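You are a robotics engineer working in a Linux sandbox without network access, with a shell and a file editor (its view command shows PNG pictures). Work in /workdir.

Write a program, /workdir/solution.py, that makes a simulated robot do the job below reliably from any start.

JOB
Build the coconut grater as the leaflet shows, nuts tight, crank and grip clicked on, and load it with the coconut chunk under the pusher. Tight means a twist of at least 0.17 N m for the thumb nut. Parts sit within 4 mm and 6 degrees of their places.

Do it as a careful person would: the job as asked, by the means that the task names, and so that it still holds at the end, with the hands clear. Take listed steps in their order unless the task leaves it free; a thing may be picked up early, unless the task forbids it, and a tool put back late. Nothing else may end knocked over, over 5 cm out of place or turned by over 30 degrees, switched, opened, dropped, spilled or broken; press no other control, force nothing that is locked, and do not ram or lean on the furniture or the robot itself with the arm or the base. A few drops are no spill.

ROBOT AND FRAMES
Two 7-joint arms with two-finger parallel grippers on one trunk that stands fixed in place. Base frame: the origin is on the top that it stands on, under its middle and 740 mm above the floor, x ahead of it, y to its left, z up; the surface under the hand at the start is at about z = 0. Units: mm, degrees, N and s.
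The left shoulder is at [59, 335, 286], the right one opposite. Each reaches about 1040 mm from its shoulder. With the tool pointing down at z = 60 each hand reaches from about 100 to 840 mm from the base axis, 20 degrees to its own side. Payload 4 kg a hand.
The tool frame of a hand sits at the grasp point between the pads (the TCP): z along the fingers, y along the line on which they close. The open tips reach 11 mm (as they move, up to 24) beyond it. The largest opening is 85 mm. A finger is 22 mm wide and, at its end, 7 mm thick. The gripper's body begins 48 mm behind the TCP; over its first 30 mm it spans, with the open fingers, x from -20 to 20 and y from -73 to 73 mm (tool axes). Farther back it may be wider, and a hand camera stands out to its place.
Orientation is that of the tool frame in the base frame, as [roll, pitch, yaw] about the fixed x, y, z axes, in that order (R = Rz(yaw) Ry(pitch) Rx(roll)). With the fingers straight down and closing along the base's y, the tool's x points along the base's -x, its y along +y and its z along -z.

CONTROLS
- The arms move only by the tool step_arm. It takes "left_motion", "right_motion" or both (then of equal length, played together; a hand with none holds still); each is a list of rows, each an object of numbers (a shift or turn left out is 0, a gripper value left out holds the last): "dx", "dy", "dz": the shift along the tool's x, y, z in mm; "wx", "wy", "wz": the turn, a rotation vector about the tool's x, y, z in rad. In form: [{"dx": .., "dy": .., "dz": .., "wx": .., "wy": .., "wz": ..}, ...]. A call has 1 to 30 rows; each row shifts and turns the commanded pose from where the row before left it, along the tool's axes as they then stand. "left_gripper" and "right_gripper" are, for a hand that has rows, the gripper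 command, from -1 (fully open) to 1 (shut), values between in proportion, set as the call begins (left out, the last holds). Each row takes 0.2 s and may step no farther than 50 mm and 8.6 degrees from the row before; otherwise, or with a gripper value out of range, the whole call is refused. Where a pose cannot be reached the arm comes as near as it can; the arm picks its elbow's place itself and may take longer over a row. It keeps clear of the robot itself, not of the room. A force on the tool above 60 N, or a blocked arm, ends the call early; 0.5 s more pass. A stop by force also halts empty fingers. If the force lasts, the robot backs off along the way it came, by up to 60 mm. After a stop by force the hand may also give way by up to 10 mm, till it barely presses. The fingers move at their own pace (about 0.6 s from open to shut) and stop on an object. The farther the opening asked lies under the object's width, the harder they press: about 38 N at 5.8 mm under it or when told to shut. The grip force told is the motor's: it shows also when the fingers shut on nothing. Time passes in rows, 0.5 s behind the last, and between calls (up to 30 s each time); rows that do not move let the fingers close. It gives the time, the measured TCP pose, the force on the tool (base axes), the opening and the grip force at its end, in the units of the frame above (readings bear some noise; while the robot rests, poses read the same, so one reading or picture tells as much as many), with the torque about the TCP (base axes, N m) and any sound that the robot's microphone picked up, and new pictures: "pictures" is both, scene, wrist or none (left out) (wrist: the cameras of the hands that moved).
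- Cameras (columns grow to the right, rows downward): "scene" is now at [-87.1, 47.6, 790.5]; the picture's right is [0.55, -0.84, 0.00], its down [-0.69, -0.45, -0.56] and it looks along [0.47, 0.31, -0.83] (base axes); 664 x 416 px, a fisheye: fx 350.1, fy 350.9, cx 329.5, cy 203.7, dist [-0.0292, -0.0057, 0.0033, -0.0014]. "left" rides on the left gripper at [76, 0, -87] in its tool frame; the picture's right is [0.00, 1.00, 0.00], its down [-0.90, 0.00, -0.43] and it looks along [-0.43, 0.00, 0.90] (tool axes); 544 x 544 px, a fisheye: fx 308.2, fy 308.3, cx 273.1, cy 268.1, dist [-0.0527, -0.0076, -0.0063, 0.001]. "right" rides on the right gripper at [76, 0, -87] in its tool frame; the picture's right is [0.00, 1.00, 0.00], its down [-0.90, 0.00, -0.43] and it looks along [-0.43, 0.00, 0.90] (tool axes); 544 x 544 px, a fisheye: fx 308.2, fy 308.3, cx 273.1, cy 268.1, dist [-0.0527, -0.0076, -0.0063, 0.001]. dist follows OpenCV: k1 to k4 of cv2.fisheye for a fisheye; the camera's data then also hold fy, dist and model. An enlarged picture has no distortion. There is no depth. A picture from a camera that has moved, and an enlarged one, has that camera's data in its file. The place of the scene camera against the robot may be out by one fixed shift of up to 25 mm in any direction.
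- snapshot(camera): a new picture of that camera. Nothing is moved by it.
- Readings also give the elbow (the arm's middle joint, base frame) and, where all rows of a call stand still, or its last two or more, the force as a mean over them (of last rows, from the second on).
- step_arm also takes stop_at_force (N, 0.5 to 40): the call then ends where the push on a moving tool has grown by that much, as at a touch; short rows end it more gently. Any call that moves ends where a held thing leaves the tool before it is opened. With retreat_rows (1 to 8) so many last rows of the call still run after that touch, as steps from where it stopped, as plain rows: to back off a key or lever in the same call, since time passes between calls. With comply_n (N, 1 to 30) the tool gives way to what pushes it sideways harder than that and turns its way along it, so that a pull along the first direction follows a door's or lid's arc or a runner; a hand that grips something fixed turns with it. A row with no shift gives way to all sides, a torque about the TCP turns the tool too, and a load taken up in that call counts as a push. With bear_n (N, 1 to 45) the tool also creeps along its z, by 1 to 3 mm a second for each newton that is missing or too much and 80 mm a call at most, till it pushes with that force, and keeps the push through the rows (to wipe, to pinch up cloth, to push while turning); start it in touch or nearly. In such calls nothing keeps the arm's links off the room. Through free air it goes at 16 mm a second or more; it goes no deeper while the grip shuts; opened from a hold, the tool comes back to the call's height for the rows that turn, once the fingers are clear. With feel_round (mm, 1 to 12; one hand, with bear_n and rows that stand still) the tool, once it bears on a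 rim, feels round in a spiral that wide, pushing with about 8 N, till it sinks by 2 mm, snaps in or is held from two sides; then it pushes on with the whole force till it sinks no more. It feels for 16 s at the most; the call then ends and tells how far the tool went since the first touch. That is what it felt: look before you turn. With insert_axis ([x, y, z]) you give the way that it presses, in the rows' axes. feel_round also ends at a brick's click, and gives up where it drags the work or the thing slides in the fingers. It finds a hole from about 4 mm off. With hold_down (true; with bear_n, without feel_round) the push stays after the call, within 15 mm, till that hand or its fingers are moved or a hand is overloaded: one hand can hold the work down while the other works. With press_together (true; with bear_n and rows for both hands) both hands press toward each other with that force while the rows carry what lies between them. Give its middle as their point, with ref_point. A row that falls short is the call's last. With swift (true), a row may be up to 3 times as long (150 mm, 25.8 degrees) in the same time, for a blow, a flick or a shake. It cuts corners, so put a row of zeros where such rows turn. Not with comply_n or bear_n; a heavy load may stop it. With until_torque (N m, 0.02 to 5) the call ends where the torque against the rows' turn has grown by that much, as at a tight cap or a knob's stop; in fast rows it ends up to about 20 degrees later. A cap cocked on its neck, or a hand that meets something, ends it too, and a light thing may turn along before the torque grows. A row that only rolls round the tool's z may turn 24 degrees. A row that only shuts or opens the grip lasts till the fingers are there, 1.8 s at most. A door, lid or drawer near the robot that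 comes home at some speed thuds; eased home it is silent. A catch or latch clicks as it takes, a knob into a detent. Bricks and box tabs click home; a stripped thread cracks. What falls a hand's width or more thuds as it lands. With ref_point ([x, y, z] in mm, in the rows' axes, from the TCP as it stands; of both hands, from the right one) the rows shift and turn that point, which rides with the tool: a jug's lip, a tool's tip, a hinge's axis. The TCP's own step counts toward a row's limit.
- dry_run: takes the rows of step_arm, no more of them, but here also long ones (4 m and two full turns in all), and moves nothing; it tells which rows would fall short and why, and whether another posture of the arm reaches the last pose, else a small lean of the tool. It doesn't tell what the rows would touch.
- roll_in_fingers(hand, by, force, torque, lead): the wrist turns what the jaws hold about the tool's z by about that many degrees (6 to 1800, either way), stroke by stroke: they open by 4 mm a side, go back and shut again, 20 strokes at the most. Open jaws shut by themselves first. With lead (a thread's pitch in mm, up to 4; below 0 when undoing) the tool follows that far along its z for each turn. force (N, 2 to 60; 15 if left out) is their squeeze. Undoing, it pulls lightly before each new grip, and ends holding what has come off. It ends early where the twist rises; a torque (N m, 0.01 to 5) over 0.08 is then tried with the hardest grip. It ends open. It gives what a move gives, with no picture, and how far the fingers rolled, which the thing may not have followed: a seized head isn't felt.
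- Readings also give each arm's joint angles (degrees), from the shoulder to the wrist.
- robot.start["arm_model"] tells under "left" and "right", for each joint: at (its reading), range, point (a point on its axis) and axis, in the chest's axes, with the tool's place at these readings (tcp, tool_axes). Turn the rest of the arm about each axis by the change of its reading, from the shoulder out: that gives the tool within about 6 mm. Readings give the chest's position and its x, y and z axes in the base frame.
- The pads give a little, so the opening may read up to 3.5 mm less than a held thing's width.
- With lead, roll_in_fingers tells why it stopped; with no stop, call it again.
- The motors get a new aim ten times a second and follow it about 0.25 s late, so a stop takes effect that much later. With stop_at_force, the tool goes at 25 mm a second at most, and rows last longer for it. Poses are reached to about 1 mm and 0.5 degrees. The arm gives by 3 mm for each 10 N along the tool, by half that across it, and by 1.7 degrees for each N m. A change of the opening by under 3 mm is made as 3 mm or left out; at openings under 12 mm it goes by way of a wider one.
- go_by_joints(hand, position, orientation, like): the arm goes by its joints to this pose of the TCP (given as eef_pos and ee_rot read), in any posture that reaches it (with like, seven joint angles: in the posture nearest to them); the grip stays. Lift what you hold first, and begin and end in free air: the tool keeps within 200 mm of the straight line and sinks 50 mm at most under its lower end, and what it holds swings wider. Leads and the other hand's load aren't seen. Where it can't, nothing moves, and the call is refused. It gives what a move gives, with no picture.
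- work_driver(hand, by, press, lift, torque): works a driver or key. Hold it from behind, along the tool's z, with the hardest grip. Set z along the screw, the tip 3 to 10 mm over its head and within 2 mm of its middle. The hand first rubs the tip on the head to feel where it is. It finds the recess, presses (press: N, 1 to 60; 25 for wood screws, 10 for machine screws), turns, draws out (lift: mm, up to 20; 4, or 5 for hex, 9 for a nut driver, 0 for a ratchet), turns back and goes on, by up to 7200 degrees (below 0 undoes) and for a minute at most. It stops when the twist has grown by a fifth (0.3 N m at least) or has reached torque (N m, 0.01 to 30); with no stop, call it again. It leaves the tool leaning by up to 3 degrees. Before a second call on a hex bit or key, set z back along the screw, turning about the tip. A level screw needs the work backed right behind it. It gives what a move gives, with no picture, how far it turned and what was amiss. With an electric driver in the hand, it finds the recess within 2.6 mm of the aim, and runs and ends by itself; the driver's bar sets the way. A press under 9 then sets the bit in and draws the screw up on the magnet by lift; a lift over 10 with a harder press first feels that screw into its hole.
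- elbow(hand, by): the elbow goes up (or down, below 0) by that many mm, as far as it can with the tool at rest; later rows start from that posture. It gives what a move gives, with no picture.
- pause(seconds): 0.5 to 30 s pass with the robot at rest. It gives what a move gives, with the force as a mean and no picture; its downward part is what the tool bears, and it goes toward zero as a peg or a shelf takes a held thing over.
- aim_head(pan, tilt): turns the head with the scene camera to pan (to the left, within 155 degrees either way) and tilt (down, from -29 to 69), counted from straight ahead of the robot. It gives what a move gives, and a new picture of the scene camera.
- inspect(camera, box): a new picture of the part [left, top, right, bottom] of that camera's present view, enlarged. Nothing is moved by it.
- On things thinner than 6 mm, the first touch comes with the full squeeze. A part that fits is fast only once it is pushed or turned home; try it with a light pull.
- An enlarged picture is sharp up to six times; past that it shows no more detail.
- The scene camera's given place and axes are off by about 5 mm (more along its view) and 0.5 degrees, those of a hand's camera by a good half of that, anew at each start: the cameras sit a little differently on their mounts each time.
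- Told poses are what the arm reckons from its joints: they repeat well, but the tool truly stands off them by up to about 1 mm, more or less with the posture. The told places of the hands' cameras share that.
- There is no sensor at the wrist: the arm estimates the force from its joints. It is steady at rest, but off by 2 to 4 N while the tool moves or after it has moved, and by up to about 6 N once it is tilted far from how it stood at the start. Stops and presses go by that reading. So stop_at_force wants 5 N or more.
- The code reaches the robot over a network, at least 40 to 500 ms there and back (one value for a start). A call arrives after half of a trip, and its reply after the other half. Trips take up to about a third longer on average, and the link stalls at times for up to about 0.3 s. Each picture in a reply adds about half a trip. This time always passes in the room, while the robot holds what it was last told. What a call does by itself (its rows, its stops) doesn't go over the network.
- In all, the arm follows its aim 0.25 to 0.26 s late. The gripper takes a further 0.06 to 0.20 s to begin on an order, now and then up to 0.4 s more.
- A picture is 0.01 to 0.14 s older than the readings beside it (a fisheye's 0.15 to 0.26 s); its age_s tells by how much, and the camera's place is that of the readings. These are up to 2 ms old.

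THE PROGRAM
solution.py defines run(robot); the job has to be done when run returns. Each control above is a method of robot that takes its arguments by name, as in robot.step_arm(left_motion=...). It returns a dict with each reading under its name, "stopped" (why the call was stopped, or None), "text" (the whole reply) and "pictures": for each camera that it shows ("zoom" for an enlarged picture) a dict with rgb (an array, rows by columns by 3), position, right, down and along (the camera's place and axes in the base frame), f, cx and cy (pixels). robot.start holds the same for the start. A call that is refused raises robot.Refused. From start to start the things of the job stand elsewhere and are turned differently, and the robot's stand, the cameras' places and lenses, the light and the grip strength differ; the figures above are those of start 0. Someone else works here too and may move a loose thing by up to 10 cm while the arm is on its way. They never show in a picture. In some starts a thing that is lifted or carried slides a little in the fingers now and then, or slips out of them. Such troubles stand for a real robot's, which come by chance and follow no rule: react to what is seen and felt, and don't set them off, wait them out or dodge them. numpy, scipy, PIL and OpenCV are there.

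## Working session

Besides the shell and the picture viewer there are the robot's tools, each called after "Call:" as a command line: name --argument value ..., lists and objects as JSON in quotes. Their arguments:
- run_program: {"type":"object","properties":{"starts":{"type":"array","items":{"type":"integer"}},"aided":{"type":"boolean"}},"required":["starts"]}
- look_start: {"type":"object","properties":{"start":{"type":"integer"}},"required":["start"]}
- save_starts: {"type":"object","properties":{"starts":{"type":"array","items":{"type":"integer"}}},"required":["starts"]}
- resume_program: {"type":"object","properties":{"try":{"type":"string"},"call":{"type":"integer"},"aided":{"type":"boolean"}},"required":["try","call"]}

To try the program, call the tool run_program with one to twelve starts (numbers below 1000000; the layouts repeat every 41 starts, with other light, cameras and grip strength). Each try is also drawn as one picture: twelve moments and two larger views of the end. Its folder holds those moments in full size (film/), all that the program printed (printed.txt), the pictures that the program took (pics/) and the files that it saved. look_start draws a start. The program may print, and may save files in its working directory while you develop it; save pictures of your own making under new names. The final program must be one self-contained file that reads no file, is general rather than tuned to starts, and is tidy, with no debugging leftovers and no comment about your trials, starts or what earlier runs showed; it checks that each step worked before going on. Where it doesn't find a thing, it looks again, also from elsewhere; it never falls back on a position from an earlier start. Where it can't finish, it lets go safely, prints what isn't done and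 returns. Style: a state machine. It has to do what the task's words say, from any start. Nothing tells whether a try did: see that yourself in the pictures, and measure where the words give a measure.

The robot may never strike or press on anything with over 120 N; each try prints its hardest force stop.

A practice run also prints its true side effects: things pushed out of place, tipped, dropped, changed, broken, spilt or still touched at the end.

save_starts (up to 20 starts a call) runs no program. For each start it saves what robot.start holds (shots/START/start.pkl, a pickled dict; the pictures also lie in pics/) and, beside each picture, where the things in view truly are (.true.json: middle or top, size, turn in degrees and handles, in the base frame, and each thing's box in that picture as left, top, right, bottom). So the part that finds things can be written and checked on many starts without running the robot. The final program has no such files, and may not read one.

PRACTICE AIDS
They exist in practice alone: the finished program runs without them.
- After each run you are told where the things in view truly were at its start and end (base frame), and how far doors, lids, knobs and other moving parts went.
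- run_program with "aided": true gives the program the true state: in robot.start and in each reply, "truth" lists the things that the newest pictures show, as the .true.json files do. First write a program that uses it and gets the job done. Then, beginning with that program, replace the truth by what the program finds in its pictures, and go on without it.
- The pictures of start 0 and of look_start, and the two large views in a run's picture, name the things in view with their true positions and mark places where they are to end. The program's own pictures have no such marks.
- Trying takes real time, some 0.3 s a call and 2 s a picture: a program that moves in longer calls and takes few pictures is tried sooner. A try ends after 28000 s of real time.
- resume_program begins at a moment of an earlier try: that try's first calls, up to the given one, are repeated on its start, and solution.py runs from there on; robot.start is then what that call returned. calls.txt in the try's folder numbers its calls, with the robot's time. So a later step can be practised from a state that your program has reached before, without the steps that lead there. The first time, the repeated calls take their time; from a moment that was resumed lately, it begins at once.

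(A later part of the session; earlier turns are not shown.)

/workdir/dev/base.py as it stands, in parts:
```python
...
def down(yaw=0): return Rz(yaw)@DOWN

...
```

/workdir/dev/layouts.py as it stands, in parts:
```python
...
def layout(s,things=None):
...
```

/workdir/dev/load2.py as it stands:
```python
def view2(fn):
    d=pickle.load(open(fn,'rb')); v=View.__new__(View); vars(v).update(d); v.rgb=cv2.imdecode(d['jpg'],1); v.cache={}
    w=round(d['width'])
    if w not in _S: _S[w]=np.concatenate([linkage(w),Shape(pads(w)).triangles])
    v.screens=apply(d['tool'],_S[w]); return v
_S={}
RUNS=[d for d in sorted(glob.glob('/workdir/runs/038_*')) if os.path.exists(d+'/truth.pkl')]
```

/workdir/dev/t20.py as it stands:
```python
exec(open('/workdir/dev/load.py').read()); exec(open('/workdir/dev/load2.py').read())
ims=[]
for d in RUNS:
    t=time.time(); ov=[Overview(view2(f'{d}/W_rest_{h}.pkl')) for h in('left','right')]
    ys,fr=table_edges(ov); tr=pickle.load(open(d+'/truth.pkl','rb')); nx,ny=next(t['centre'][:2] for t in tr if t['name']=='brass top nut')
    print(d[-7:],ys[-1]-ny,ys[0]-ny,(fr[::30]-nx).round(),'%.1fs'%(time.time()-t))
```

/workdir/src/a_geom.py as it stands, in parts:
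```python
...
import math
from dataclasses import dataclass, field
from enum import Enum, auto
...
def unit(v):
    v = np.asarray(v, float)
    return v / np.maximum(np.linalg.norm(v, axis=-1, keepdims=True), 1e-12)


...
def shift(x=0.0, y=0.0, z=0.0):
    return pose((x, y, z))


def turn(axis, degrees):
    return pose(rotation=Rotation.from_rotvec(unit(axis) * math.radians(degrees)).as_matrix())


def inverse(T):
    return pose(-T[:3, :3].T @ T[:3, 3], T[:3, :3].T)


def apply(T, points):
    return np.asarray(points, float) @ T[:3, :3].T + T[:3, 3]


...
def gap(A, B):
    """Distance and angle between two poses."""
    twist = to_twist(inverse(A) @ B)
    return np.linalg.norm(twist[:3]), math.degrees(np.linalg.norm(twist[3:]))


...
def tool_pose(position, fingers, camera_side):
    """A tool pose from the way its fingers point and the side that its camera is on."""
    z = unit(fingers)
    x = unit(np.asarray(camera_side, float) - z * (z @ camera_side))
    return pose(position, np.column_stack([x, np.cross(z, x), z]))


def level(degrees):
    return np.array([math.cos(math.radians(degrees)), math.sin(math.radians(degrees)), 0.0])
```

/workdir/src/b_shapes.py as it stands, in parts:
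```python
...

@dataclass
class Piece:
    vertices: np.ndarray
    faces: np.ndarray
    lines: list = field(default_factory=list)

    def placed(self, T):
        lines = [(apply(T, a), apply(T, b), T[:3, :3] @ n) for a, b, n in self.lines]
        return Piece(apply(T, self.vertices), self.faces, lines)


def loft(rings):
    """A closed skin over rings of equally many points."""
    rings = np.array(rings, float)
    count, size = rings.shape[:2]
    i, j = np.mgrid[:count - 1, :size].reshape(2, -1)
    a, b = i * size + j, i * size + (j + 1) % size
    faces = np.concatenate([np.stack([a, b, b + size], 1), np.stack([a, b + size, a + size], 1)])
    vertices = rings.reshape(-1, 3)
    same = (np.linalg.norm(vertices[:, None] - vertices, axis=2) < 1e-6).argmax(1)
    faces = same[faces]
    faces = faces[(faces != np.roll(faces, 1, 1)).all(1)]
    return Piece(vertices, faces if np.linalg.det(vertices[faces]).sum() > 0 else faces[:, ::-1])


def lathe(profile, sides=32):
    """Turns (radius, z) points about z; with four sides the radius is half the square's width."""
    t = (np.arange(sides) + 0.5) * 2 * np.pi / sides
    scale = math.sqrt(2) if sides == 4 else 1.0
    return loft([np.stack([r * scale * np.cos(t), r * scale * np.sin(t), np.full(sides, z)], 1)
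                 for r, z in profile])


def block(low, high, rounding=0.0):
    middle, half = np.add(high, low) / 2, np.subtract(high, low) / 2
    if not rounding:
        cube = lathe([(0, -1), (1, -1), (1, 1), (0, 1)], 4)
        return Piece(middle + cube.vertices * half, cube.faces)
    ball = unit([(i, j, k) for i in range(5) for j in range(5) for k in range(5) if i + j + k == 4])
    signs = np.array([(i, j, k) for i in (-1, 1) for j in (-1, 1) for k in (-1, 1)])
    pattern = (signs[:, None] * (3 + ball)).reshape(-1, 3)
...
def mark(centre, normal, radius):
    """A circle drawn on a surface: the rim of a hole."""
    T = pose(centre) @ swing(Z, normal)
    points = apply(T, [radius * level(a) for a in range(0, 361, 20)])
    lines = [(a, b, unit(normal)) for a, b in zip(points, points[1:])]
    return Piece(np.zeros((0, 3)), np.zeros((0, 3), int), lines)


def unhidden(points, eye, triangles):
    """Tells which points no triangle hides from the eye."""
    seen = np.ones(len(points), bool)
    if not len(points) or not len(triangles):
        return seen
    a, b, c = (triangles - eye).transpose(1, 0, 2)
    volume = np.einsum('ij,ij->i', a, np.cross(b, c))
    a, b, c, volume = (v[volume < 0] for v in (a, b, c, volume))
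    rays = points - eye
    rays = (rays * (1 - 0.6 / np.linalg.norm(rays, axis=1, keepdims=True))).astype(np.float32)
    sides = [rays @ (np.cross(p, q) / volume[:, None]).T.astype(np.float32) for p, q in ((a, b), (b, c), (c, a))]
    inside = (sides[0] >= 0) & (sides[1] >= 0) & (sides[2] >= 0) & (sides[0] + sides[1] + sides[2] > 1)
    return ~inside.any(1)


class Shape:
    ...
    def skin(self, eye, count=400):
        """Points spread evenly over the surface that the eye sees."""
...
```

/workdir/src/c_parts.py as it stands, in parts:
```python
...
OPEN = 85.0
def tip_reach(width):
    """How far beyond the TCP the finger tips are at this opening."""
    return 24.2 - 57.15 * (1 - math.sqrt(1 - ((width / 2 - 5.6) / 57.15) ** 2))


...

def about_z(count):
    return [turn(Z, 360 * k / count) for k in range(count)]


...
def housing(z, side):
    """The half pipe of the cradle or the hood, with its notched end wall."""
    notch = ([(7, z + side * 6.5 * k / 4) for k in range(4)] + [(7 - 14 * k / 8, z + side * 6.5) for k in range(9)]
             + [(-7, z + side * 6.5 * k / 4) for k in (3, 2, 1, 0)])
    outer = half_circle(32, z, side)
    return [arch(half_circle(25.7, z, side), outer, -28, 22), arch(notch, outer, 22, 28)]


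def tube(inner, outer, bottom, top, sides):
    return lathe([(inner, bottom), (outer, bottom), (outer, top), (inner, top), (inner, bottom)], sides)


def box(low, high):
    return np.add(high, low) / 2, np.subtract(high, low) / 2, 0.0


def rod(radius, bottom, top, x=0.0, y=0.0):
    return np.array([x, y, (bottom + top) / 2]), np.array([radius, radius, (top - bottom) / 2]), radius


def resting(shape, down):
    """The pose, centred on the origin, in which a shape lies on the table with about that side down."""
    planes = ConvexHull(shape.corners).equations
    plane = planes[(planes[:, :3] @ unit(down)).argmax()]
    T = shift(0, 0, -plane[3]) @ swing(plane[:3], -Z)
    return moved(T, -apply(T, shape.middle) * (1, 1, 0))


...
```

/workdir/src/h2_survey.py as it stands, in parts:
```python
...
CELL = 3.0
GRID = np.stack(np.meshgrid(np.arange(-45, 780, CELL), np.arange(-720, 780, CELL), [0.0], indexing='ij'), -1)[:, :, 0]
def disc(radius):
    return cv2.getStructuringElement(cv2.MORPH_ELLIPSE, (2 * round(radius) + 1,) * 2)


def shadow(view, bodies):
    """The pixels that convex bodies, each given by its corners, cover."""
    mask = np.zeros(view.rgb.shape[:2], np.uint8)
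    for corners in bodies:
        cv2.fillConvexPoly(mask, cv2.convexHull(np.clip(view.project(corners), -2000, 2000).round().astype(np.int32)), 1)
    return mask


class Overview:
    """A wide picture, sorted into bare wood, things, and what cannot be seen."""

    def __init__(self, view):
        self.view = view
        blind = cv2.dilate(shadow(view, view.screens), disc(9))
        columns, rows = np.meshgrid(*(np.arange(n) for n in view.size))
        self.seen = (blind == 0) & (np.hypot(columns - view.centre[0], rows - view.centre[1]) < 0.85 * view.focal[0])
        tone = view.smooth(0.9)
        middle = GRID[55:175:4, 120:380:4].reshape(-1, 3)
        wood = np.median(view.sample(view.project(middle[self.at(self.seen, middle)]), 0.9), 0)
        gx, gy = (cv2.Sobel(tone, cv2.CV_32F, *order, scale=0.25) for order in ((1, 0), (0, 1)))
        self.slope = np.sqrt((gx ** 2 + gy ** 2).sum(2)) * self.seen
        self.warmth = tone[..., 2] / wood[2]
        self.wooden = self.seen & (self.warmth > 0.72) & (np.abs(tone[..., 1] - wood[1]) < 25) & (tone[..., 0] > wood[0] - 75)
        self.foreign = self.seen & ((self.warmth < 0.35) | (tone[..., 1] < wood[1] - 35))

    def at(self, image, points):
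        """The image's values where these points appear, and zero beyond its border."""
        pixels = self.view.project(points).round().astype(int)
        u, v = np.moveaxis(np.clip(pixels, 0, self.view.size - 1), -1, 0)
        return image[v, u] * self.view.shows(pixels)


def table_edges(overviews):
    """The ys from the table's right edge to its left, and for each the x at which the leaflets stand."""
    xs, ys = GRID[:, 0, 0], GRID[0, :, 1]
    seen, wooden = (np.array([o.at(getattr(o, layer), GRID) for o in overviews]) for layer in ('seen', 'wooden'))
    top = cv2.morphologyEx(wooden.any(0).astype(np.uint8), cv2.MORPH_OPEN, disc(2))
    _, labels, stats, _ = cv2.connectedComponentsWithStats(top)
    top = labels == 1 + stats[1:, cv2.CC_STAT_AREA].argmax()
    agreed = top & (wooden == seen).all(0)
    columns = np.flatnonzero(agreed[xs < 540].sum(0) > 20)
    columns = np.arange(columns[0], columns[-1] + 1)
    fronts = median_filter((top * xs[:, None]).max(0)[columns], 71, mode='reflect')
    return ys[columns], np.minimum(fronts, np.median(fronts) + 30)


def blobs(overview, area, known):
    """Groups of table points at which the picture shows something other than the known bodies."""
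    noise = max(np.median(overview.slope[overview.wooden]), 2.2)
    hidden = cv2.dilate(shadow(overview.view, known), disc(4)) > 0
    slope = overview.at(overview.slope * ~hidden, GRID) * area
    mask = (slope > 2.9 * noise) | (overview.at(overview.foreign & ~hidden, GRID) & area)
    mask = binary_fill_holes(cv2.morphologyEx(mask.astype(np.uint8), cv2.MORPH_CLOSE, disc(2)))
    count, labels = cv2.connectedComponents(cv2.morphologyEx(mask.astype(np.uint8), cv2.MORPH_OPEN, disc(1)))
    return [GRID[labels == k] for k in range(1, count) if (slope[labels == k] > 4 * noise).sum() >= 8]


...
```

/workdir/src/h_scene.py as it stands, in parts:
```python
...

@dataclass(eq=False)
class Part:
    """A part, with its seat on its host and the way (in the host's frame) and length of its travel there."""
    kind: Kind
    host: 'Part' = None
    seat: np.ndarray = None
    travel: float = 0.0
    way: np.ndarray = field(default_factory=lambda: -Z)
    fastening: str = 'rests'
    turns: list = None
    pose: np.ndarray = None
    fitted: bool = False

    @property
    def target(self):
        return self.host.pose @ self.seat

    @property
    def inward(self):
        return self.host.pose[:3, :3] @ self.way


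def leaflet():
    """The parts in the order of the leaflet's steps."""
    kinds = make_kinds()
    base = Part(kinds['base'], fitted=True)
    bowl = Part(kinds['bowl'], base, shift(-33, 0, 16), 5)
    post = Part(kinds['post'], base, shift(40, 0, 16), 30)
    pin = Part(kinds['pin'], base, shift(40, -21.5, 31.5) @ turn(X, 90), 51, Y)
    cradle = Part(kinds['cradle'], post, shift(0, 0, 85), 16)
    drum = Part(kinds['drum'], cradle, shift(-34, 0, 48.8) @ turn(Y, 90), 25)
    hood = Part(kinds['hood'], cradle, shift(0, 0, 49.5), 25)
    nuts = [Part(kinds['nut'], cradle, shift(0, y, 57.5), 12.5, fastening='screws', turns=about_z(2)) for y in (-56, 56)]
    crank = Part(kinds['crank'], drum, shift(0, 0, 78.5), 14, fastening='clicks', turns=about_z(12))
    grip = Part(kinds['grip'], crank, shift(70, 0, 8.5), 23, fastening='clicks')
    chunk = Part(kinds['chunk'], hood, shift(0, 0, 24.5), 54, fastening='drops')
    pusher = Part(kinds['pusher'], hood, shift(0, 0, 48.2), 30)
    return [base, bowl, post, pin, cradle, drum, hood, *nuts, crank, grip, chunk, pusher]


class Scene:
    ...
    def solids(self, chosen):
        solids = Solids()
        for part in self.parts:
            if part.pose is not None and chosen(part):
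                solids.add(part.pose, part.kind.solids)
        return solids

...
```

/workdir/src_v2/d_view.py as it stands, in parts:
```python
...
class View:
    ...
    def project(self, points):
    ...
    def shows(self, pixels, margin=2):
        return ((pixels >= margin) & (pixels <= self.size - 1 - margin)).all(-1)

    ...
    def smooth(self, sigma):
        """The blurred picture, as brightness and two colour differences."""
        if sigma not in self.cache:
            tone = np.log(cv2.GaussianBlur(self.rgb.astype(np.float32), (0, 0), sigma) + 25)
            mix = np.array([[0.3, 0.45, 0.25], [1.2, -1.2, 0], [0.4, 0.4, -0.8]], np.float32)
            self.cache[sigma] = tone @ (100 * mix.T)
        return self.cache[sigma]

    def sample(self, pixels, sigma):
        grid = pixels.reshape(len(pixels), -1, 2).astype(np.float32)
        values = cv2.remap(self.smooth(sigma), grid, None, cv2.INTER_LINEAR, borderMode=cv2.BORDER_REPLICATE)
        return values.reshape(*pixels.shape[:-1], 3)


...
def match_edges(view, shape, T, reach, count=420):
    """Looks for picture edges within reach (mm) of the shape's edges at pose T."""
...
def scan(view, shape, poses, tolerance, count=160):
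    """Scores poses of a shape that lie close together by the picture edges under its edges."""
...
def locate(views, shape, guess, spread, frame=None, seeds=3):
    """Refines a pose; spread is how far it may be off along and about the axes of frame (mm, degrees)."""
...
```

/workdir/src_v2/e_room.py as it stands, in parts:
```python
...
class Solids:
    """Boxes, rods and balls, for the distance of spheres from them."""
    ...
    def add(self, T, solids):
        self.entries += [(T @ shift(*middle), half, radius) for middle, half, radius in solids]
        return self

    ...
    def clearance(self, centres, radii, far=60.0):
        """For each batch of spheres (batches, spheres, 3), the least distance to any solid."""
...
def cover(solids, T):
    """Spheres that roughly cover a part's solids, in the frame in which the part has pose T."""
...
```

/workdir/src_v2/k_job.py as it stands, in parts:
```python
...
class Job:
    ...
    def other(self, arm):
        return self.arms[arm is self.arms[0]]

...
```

```bash
cd /workdir; python3 - <<'E'
s=open('src/c_parts.py').read()
a=s.index('@dataclass\nclass Grasp')
s=s[:a]+'''@dataclass
class Grasp:
    """The tool's pose in a part's frame. A grasp that is not for fitting only serves to set the part down."""
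    tool: np.ndarray
    width: float
    opening: float
    cost: float
    fitting: bool = True


def grasps(point, fingers, closing, width, depth, tilts=(0,), spare=14.0, cost=0.0, best_tilt=0.0, best_side=0):
    """Grasps that put a point of the part between the pads, depth mm from their tips.

    The tool is tilted about the closing line, and its camera is on either side.
    """
    found = []
    for tilt in tilts:
        z = turn(closing, tilt)[:3, :3] @ fingers
        tip = np.add(point, z * (depth - 6 * abs(math.sin(math.radians(tilt)))))
        for side in (1, -1):
            tool = tool_pose(tip - z * tip_reach(width), z, side * np.cross(closing, z))
            price = cost + (abs(tilt - best_tilt) / 25) ** 1.5 + (1.5 if side == -best_side else 0)
            found.append(Grasp(tool, width, min(width + spare, OPEN), price))
    return found


def all_round(point, closing, width, depth=7.0, step=22.5, cost=0.0):
    """Grasps for setting a part down, from every side round a closing line."""
    first = unit(np.cross(closing, X if abs(closing[0]) < 0.5 else Y))
    return [replace(grasp, fitting=False) for angle in np.arange(0, 360, step)
            for grasp in grasps(point, turn(closing, angle)[:3, :3] @ first, closing, width, depth, cost=cost + 1)]


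def shaft_grasps():
    """The drum's shaft, held aslant with a corner of the pads next to the collar."""
    found = []
    for tilt, cost in ((45, 0), (35, 0.6), (55, 0.3), (65, 1.0), (25, 2.0), (75, 2.5), (90, 3.0)):
        z = turn(Y, tilt)[:3, :3] @ -Z
        x = np.cross(Y, z)
        corner = np.array([0, 0, 75.3]) - 6 * x * np.sign(-x[2])
        for side in (1, -1):
            found.append(Grasp(tool_pose(corner + z * (5 - tip_reach(12)), z, side * x), 12, 32, cost))
    return found


'''+s[s.index('def about_z'):s.index('@dataclass\nclass Kind')]+'''@dataclass(eq=False)
class Kind:
    """A kind of part: its looks, its solids, how it may be held and how it lies on the table.

    paints: (colour, from which z on). downs: the sides that it can lie on, the usual ones first.
    par: the share of its edges that a good picture shows. twin: a turn that looks the same
    from above, and the directions from which it does not.
    """
    label: str
    paints: list
    par: float
    shape: Shape
    solids: list
    symmetries: list
    grasps: list
    downs: list
    usual: int = 1
    turned: bool = False
    twin: tuple = None

    def __post_init__(self):
        self.rests = [resting(self.shape, down) for down in self.downs]


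def make_kinds():
    both = (1, -1)
    leans = (0, 15, -15, 30, -30, 45, -45)
    ends = [(s, 0, 0.9) for s in both]
    return {
        'base': Kind(
            'base', [('green', 0)], 0.7,
            Shape([block((-95, -60, 1.8), (95, 60, 15.8), 3), tube(14.5, 21.5, 15.8, 46, 4).placed(shift(40)),
                   tube(29, 31.8, 15.8, 20.1, 32).placed(shift(-33)),
                   *(mark((40, s * 21.5, 31.7), s * Y, 3.5) for s in both)]),
            [box((-95, -60, 0), (95, 60, 16)), box((18.5, -21.5, 16), (61.5, 21.5, 46)), rod(32, 16, 20, -33)],
            about_z(1), grasps((40, 0, 46), -Z, X, 43, 26, (0, 15, -15)), [-Z]),
        'bowl': Kind(
            'catch bowl', [('white', 0)], 0.6,
            Shape([lathe([(0, 0), (26.4, 0), (26.4, 5), (37.3, 15.5), (40.8, 28), (43.2, 42.5), (40.1, 42.5),
                          (37.8, 28), (34.3, 16.5), (22.6, 3.1), (0, 3.1)], 40)]),
            [rod(27, 0, 8), rod(39, 8, 22), rod(43.3, 22, 42.5)], about_z(12),
            grasps((39.6, 0, 34.5), turn(Y, 10)[:3, :3] @ -Z, turn(Y, 10)[:3, :3] @ X, 4, 8, leans[:5], spare=18),
            [-Z, Z], turned=True),
        'post': Kind(
            'post', [('steel', 0)], 0.85,
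            Shape([lathe([(0, 0), (12.5, 0), (13.95, 2), (13.95, 85), (9, 85), (9, 99), (7, 101), (0, 101)], 4),
                   *(mark((0, s * 13.95, 16), s * Y, 4) for s in both)]),
            [box((-14, -14, 0), (14, 14, 85)), box((-9, -9, 85), (9, 9, 101))], about_z(2),
            [g for closing in (X, Y) for g in grasps((0, 0, 74), -Z, closing, 28, 10, leans + (60, -60))
             + all_round((0, 0, 50), closing, 28, step=45)],
            [-Z, X, Y], twin=(turn(Z, 90), [(a, b, 1.3) for a in both for b in both])),
        'pin': Kind(
            'lock pin', [('steel', -51), ('brass', 0)], 0.75,
            Shape([block((-9, -9, 0), (9, 9, 20), 1.5), lathe([(0, 0), (3, 0), (3, -46), (1.2, -51), (0, -51)], 20)]),
            [box((-9, -9, 0), (9, 9, 20)), rod(3, -51, 0)], about_z(4),
            grasps((0, 0, 13.5), -Y, X, 18, 7, (0, 15, 30, 45), best_tilt=20, best_side=-1)
            + all_round((0, 0, 10), X, 18, 5.5),
            [-Y, Z]),
        'cradle': Kind(
            'drum cradle', [('green', 0)], 0.75,
            Shape([*housing(49.5, -1), block((-16.6, -16.6, 0), (16.6, 16.6, 21)),
                   *(block((-12.1, min(29 * s, 66.1 * s), 42.3), (12.1, max(29 * s, 66.1 * s), 49.3), 0.8) for s in both),
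                   *(lathe([(0, 49.3), (3, 49.3), (3, 68.8), (2, 69.8), (0, 69.8)], 16).placed(shift(0, s * 56)) for s in both)]),
            [box((-28, -32, 18), (28, 32, 49.5)), box((-17, -17, 0), (17, 17, 18)), box((-12, -66, 42), (12, 66, 49.5)),
             *(rod(3, 49, 70, 0, s * 56) for s in both)], about_z(1),
            grasps((0, 0, 49.5), -Z, X, 56, 34.5, spare=16) + grasps((0, 0, 49.5), -Z, X, 56, 36, (15, -15, 28, -28), spare=16)
            + all_round((0, 0, 26), X, 56, 9, 45) + all_round((0, 0, 9), Y, 33, 6, 45)
            + [g for s in both for g in all_round((0, 42 * s, 46), X, 24, 5, 45, 1)],
            [-Z, X, -X, (0, 0.65, -0.76), (0, -0.65, -0.76), (0.6, 0, 0.8), (-0.6, 0, 0.8)],
            twin=(turn(Z, 180), [(s, 0, 1.5) for s in both])),
        'drum': Kind(
            'grater drum', [('steel', 0)], 0.85,
            Shape([lathe([(0, 0), (25.1, 0), (25.1, 53.1), (6, 53.1), (6, 65.3), (10.6, 65.3), (10.6, 68.8), (6, 68.8),
                          (6, 90.2), (4.3, 92.5), (0, 92.5)])]),
            [rod(25, 0, 53), rod(10.6, 65, 69), rod(6, 53, 92.5)], about_z(24),
            shaft_grasps() + all_round((0, 0, 36), X, 50, step=45), [-Z, X], turned=True),
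        'hood': Kind(
            'feed hood', [('green', 0)], 0.72,
            Shape([*housing(0, 1), tube(17.2, 20.7, 24, 77.8, 4),
                   *(block((-12.1, min(29 * s, 66.1 * s), 0.2), (12.1, max(29 * s, 66.1 * s), 7.8), 0.8) for s in both),
                   *(mark((0, s * 56, 7.8), Z, 3.7) for s in both)]),
            [box((-28, -32, 0), (28, 32, 18)), box((-28, -26, 18), (28, 26, 32)), box((-21, -21, 32), (21, 21, 78)),
             box((-12, -66, 0), (12, 66, 8))], about_z(1),
            [g for closing in (X, Y) for g in grasps((0, 0, 62), -Z, closing, 41.5, 12, leans)
             + all_round((0, 0, 52), closing, 41.5, step=45)] + all_round((0, 0, 22), X, 56, 9, 45),
            [-Z, X, -X, Z, (0, 0.84, 0.54), (0, -0.84, 0.54)], twin=(turn(Z, 180), ends)),
        'nut': Kind(
            'thumb nut', [('brass', 0)], 0.88,
            Shape([lathe([(3.3, 0), (8, 0), (8, 12.6), (12.2, 12.6), (12.2, 23.8), (4.3, 23.8), (3.3, 22.7), (3.3, 0)])]),
            [rod(8, 0, 12.6), rod(12.4, 12.6, 24)], about_z(12),
            grasps((0, 0, 18), -Z, X, 24, 8)[:1] + all_round((0, 0, 18), X, 24, 5)[::2],
            [-Z, Z, X, (0.95, 0, -0.32)], turned=True),
        'crank': Kind(
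            'crank', [('steel', 0)], 0.78,
            Shape([lathe([(0, 12), (6.2, 12), (6.2, 1.3), (7.8, 0), (12.1, 0), (12.1, 16.2), (10.9, 17.4), (0, 17.4)]),
                   block((9, -8, 0.2), (78, 8, 8.2), 1.2),
                   lathe([(0, 8.2), (4, 8.2), (4, 29.8), (2.6, 31.4), (0, 31.4)], 20).placed(shift(70))]),
            [rod(12, 0, 17.5), box((9, -8, 0), (78, 8, 8.3)), rod(4, 8, 31.5, 70)], about_z(1),
            [g for up in both for g in grasps((0, 0, 21), -up * Y, up * X, 24, 10, (0, 15, 30), best_tilt=15, best_side=-1)]
            + all_round((30, 0, 4), Z, 8, 5) + all_round((30, 0, 4), Y, 16, 2.5, 45),
            [(0.06, -1, 0), (0.06, 1, 0), -Z, (-0.2, 0, 1)], usual=2),
        'grip': Kind(
            'crank grip', [('wood', 0)], 0.8,
            Shape([lathe([(0, 20), (4.3, 20), (4.3, 1.5), (5.9, 0), (10.1, 0), (10.6, 0.5), (10.6, 26), (12.1, 36.4),
                          (9.2, 44.4), (8, 45.2), (0, 45.2)]), seam(10.65, 26)]),
            [rod(11, 0, 28), rod(12, 28, 45)], about_z(24),
            grasps((0, 0, 14.5), -Y, X, 21, 8.5, (15, 30, 45), best_tilt=30, best_side=-1) + all_round((0, 0, 16), X, 21, 6),
            [(0, -1, -0.04), -Z, Z], turned=True),
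        'chunk': Kind(
            'coconut chunk', [('white', 0), ('brown', 20.7)], 0.88,
            Shape([block((-11.9, -11.9, 0), (11.9, 11.9, 20.8), 2), block((-11.9, -11.9, 20.8), (11.9, 11.9, 23.6), 1.2)]),
            [box((-12, -12, 0), (12, 12, 24))], about_z(4),
            grasps((0, 0, 23.6), -Z, X, 24, 6.5, leans)[::2] + all_round((0, 0, 12), X, 24, 5)[::2],
            [-Z, X, Z]),
        'pusher': Kind(
            'pusher', [('wood', 0)], 0.82,
            Shape([block((-16, -16, 0), (16, 16, 39.8)),
                   lathe([(0, 39.8), (8, 39.8), (8, 51), (14, 54), (14, 64), (8, 69), (0, 69)])]),
            [box((-16, -16, 0), (16, 16, 40)), rod(14, 40, 69)], about_z(4),
            grasps((0, 0, 40), -Z, X, 32, 7.5, leans)[::2] + all_round((0, 0, 24), X, 32)[::2],
            [-Z, X, Z]),
    }


'''
open('src/c_parts.py','w').write(s)
s=open('src/b_shapes.py').read()
s=s.replace('''def unhidden(''','''def seam(radius, z):
    """A line drawn round a turned surface."""
    lines = [(radius * level(a) + z * Z, radius * level(a + 15) + z * Z, level(a + 7.5)) for a in range(0, 360, 15)]
    return Piece(np.zeros((0, 3)), np.zeros((0, 3), int), lines)


def unhidden(''')
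open('src/b_shapes.py','w').write(s)
s=open('src/a_geom.py').read()
s=s.replace("from dataclasses import dataclass, field","from dataclasses import dataclass, field, replace")
open('src/a_geom.py','w').write(s)

s=open('src/h2_survey.py').read()
s=s[:s.index('class Overview')]+'''class Overview:
    """A wide picture, sorted into wood, sharp edges, other colours, and what cannot be seen."""

    def __init__(self, view, stand):
        self.view = view
        blind = cv2.dilate(shadow(view, view.screens), disc(9)) | cv2.dilate(shadow(view, stand), disc(3))
        columns, rows = np.meshgrid(*(np.arange(n) for n in view.size))
        self.seen = (blind == 0) & (np.hypot(columns - view.centre[0], rows - view.centre[1]) < 0.85 * view.focal[0])
        tone = view.smooth(0.9)
        light, red, yellow = tone.transpose(2, 0, 1)
        brownish = self.seen & (red > 12) & (yellow > 22)
        wood = np.median(tone[brownish if brownish.any() else self.seen], 0)
        self.wooden = self.seen & (yellow > 0.68 * wood[2]) & (np.abs(red - wood[1]) < 25) & (light > wood[0] - 75)
        self.foreign = self.seen & ((yellow < 0.32 * wood[2]) | (red < wood[1] - 35))
        gx, gy = (cv2.Sobel(tone, cv2.CV_32F, *order, scale=0.25) for order in ((1, 0), (0, 1)))
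        slope = np.sqrt((gx ** 2 + gy ** 2).sum(2)) * self.seen
        self.edginess = slope / max(np.median(slope[self.wooden]), 2.2)

    def at(self, image, points):
        """The image's values where these points appear, and zero beyond its border."""
        pixels = self.view.project(points).round().astype(int)
        u, v = np.moveaxis(np.clip(pixels, 0, self.view.size - 1), -1, 0)
        return image[v, u] * self.view.shows(pixels)

    def things(self, area, known=()):
        """Numbers the patches of the grid at which the picture shows something other than the known bodies."""
        unknown = cv2.dilate(shadow(self.view, known), disc(4)) == 0
        edginess = self.at(self.edginess * unknown, GRID) * area
        mask = (edginess > 2.9) | (self.at(self.foreign & unknown, GRID) & area)
        mask = binary_fill_holes(cv2.morphologyEx(mask.astype(np.uint8), cv2.MORPH_CLOSE, disc(2)))
        count, labels = cv2.connectedComponents(cv2.morphologyEx(mask.astype(np.uint8), cv2.MORPH_OPEN, disc(1)))
        return labels * (np.bincount(labels[edginess > 4], minlength=count) >= 7)[labels]

    def blobs(self, area, known):
        """The table points of each unknown thing, the largest first."""
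        labels = self.things(area, known)
        return sorted((GRID[labels == k] for k in np.unique(labels) if k), key=len, reverse=True)


'''+s[s.index('def table_edges'):s.index('def blobs(overview')]+'''def heights(overviews, area):
    """For every third grid point, how high something may stand there and yet hide no bare wood in any picture."""
    levels = np.arange(4, 200, 12)
    points = GRID[::3, ::3, None] + levels[:, None] * Z
    bare, covered = np.zeros((2, *points.shape[:3]), int)
    for overview in overviews:
        eye = overview.view.eye
        things = cv2.dilate((overview.things(area) > 0).astype(np.uint8), disc(1)) > 0
        beyond = eye + (points - eye) * eye[2] / (eye[2] - points[..., 2:])
        i, j = np.moveaxis(np.clip(np.round((beyond - GRID[0, 0])[..., :2] / CELL), 0, np.subtract(area.shape, 1)), -1, 0).astype(int)
        bare += (overview.at(overview.wooden, GRID) & ~things)[i, j]
        covered += things[i, j]
    solid = 4 * bare <= covered
    return np.cumprod(solid, 2).sum(2) * 12.0 * (covered[..., 0] >= 2)


def boxes_round(height):
    """A few boxes that hold all that a map of heights shows."""
    cells = GRID[::3, ::3]
    found = []
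    for floor, ceiling in ((0, 40), (40, 90), (90, np.inf)):
        mask = cv2.morphologyEx((height > floor).astype(np.uint8), cv2.MORPH_OPEN, np.ones((2, 2), np.uint8))
        count, labels = cv2.connectedComponents(mask, connectivity=4)
        for k in range(1, count):
            points = cells[labels == k]
            top = min(np.percentile(height[labels == k], 90) + 4, ceiling)
            found.append(box(points.min(0) + (-8, -8, floor), points.max(0) + (8, 8, top)))
    return found


# ----------------------------------------------------------------------------
# Telling which part an enlarged picture shows, and how it lies.
# ----------------------------------------------------------------------------

@dataclass(eq=False)
class Sighting:
    """A part as seen; a merit of one is as good a match as can be expected."""
    kind: Kind
    pose: np.ndarray
    merit: float

    @property
    def middle(self):
        return apply(self.pose, self.kind.shape.middle)

    def clashes(self, other):
        """Tells whether the two would stand in one another."""
        balls = cover(self.kind.solids, self.pose)
        return Solids().add(other.pose, other.kind.solids).clearance(balls[None, :, :3], 0.4 * balls[:, 3])[0] < 0


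def looks(view, colour, points):
    """Tells which of the points may have that colour."""
    light, red, yellow = view.sample(view.project(points), 0.9).T
    light = light - np.median(view.smooth(0.9)[::8, ::8, 0])
    pale = (red > -8) & (red < 24) & (yellow < 28) & (light > -45)
    return {'green': red < -8, 'white': pale, 'steel': pale,
            'brass': ((yellow > 45) & (light > -70)) | (pale & (light > 25)),
            'wood': (red > 12) & (red < 48) & (yellow > 26) & (yellow < 60) & (light > -60),
            'brown': (red > 25) & (yellow < 50)}[colour]


def merit_of(view, kind, T, score):
    """Joins the match of a part's edges with that of its colours."""
    points = kind.shape.skin(apply(inverse(T), view.eye))
    points = points[view.shows(view.project(apply(T, points))) & unhidden(apply(T, points), view.eye, view.screens)]
    if len(points) < 40:
        return 0.0
    right = np.zeros(len(points), bool)
    for colour, start in kind.paints:
        right = np.where(points[:, 2] >= start, looks(view, colour, apply(T, points)), right)
    return score / kind.par * min(right.mean() / (0.25 if colour == 'steel' else 0.45), 1)


def on_table(kind, T, slack, turn_slack):
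    """The spread for locate of a part that lies on the table."""
    return slack, slack, 0.5, 0, 0, 0 if kind.turned and abs(T[2, 2]) > 0.99 else turn_slack


def placements(view, kind, rest, blob):
    """The best few poses of a kind of part, resting that way, to account for a blob."""
    shape = kind.shape
    pitch = 2 * CELL if shape.radius > 60 else CELL
    around = np.concatenate([blob, *(blob + 9 * level(a) for a in range(0, 360, 60))])
    cells = np.unique(np.round(around / pitch), axis=0) * pitch
    spots = (view.eye + (cells - view.eye) * (1 - apply(rest, shape.middle)[2] / view.eye[2])) * (1, 1, 0)
    spots = np.roll(spots[np.linalg.norm(spots - spots.mean(0), axis=1).argsort()], len(spots) // 2, 0)
    lever = np.linalg.norm(apply(rest, shape.corners)[:, :2], axis=1).max()
    period = 360 / len(kind.symmetries) if abs(rest[2, 2]) > 0.99 else 360
    count = 1 if kind.turned and period < 360 else math.ceil(math.radians(period) * lever / (1.3 * pitch))
    best, chosen = [], []
    for yaw in np.arange(count) * period / count:
        poses = np.tile(turn(Z, yaw) @ rest, (len(spots), 1, 1))
        poses[:, :3, 3] += spots
        merit = scan(view, shape, poses, 0.6 * pitch, 110)
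        best.append((merit.max(), poses[merit.argmax()]))
    best.sort(key=lambda entry: -entry[0])
    for merit, T in best:
        if len(chosen) < 3 and merit > 0.85 * best[0][0] and all(gap(T, other)[1] > 25 for other in chosen):
            chosen.append(T)
    return chosen, 0.7 * pitch, math.degrees(0.7 * pitch / lever)


def recognise(view, blob, wanted):
    """The sighting that best accounts for a blob, from pairs of a kind and a way to rest."""
    blob = blob[view.shows(view.project(blob))]
    sightings = []
    for kind, rest in wanted if len(blob) else ():
        corners = apply(rest, kind.shape.corners)[:, :2]
        coloured = sum(looks(view, colour, blob).sum() for colour, _ in kind.paints) * CELL ** 2
        if coloured < 0.1 * ConvexHull(corners).volume or np.ptp(blob, axis=0).max() < 0.4 * np.ptp(corners, axis=0).max():
            continue
        poses, slack, turn_slack = placements(view, kind, rest, blob)
        for T in poses:
            T, score = locate([view], kind.shape, T, on_table(kind, T, slack, turn_slack), seeds=2)
            sightings.append(Sighting(kind, T, merit_of(view, kind, T, score)))
    return max(sightings, key=lambda s: s.merit + 0.001 * s.kind.shape.radius, default=None)


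def preference(view, shape, A, B):
    """By how many mm of edge the picture speaks for pose A and against pose B."""
    matches = [match_edges(view, shape, T, 0.8, 900) for T in (A, B)]
    pixels = [view.project(apply(T, m.points)) for T, m in zip((A, B), matches)]
    apart = np.linalg.norm(pixels[0][:, None] - pixels[1], axis=2) / matches[0].scale
    votes = [((m.weights - 0.45) * (apart.min(1 - k) > 1.6)).sum() for k, m in enumerate(matches)]
    return votes[0] - votes[1]
'''
open('src/h2_survey.py','w').write(s)
E
cat > dev/t23.py <<'E'
exec(open('/workdir/dev/load.py').read()); exec(open('/workdir/dev/load2.py').read()); exec(open('/workdir/dev/fake.py').read()); exec(open('/workdir/dev/layouts.py').read())
def hulls(solids): 
    out=[]
    for T,h,r in solids.entries:
        out.append(apply(T,[(r*math.cos(a),r*math.sin(a),z) for a in np.linspace(0,6.28,12) for z in(-h[2],h[2])] if r else [h*np.array(c) for c in np.array(np.meshgrid(*[(-1,1)]*3)).reshape(3,-1).T]))
    return out
STAND=hulls(Solids().add(np.eye(4),[rod(52,0,25),rod(30,0,400),box((-20,-30,0),(70,30,110)),*(rod(r,b,t,60,y) for y in(330,-330) for r,b,t in((48,0,230),(56,230,340)))]))
def area_of(d):
    ys,fr=table_edges([Overview(view2(f'{d}/W_rest_{h}.pkl'),STAND) for h in('left','right')])
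    return (GRID[...,1]>ys[0]+25)&(GRID[...,1]<ys[-1]-8)&(GRID[...,0]<np.interp(GRID[...,1],ys,fr)-8)&(GRID[...,0]>-20)
E
cat > dev/t28.py <<'E'
exec(open('/workdir/dev/t23.py').read())
ims=[]
for d in RUNS[:9]:
    area=area_of(d); t0=time.time(); H=heights([Overview(view2(f),STAND) for f in sorted(glob.glob(d+'/W*.pkl'))],area); 
    tr=pickle.load(open(d+'/truth.pkl','rb')); sc,other,n=layout(0,tr)
    sol=sc.solids(lambda p:True); cells=GRID[::3,::3]
    near=np.min([sol.clearance((cells+z*Z).reshape(-1,1,3),np.zeros(1)) for z in(5,25,45)],0).reshape(H.shape)
    B=boxes_round(H*(near>14))
    im=cv2.resize(cv2.applyColorMap((H*1.25).astype(np.uint8),cv2.COLORMAP_TURBO)[::-1,::-1,::-1].copy(),None,fx=4,fy=4,interpolation=0)
    f=lambda p:(int((780-p[1])*4/9),int((783-p[0])*4/9))
    for m,h,_ in B: cv2.rectangle(im,f(m-h),f(m+h),(255,255,255),1)
    for t in other:
        if max(t['size'])<200: c=np.array(t['centre']); h=np.array(t['size'])[[1,0,2]]/2; cv2.rectangle(im,f(c-h),f(c+h),(255,0,255),1)
    print(d[-7:],len(B),[int(m[2]+h[2]) for m,h,_ in B],'%.1f'%(time.time()-t0)); ims.append(im[60:,40:-30])
Image.fromarray(np.vstack([np.hstack(ims[i:i+3]) for i in range(0,9,3)])).save('pics/a.png')
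E
python3 dev/t20.py 2>&1 | tail -1; python3 dev/t28.py
```

```text
TypeError: Overview.__init__() missing 1 required positional argument: 'stand'
_start1 14 [40, 40, 40, 40, 28, 37, 40, 90, 88, 90, 65, 76, 146, 184] 1.4
start12 13 [40, 40, 40, 40, 40, 40, 90, 77, 90, 76, 76, 148, 184] 1.3
start14 13 [40, 40, 40, 40, 37, 40, 90, 76, 90, 76, 66, 136, 184] 1.3
start19 13 [40, 40, 40, 40, 40, 40, 90, 79, 90, 67, 76, 136, 184] 1.4
start21 13 [40, 40, 40, 40, 30, 40, 90, 88, 90, 70, 66, 142, 184] 1.4
start22 15 [40, 40, 12, 40, 40, 30, 40, 12, 90, 76, 90, 65, 64, 136, 172] 1.2
start25 13 [40, 40, 40, 40, 40, 40, 90, 88, 90, 55, 67, 134, 196] 1.3
start26 14 [40, 40, 40, 40, 40, 40, 90, 88, 90, 52, 76, 66, 136, 184] 1.4
start27 15 [40, 40, 40, 40, 40, 40, 29, 90, 79, 90, 52, 64, 76, 136, 184] 1.4
```

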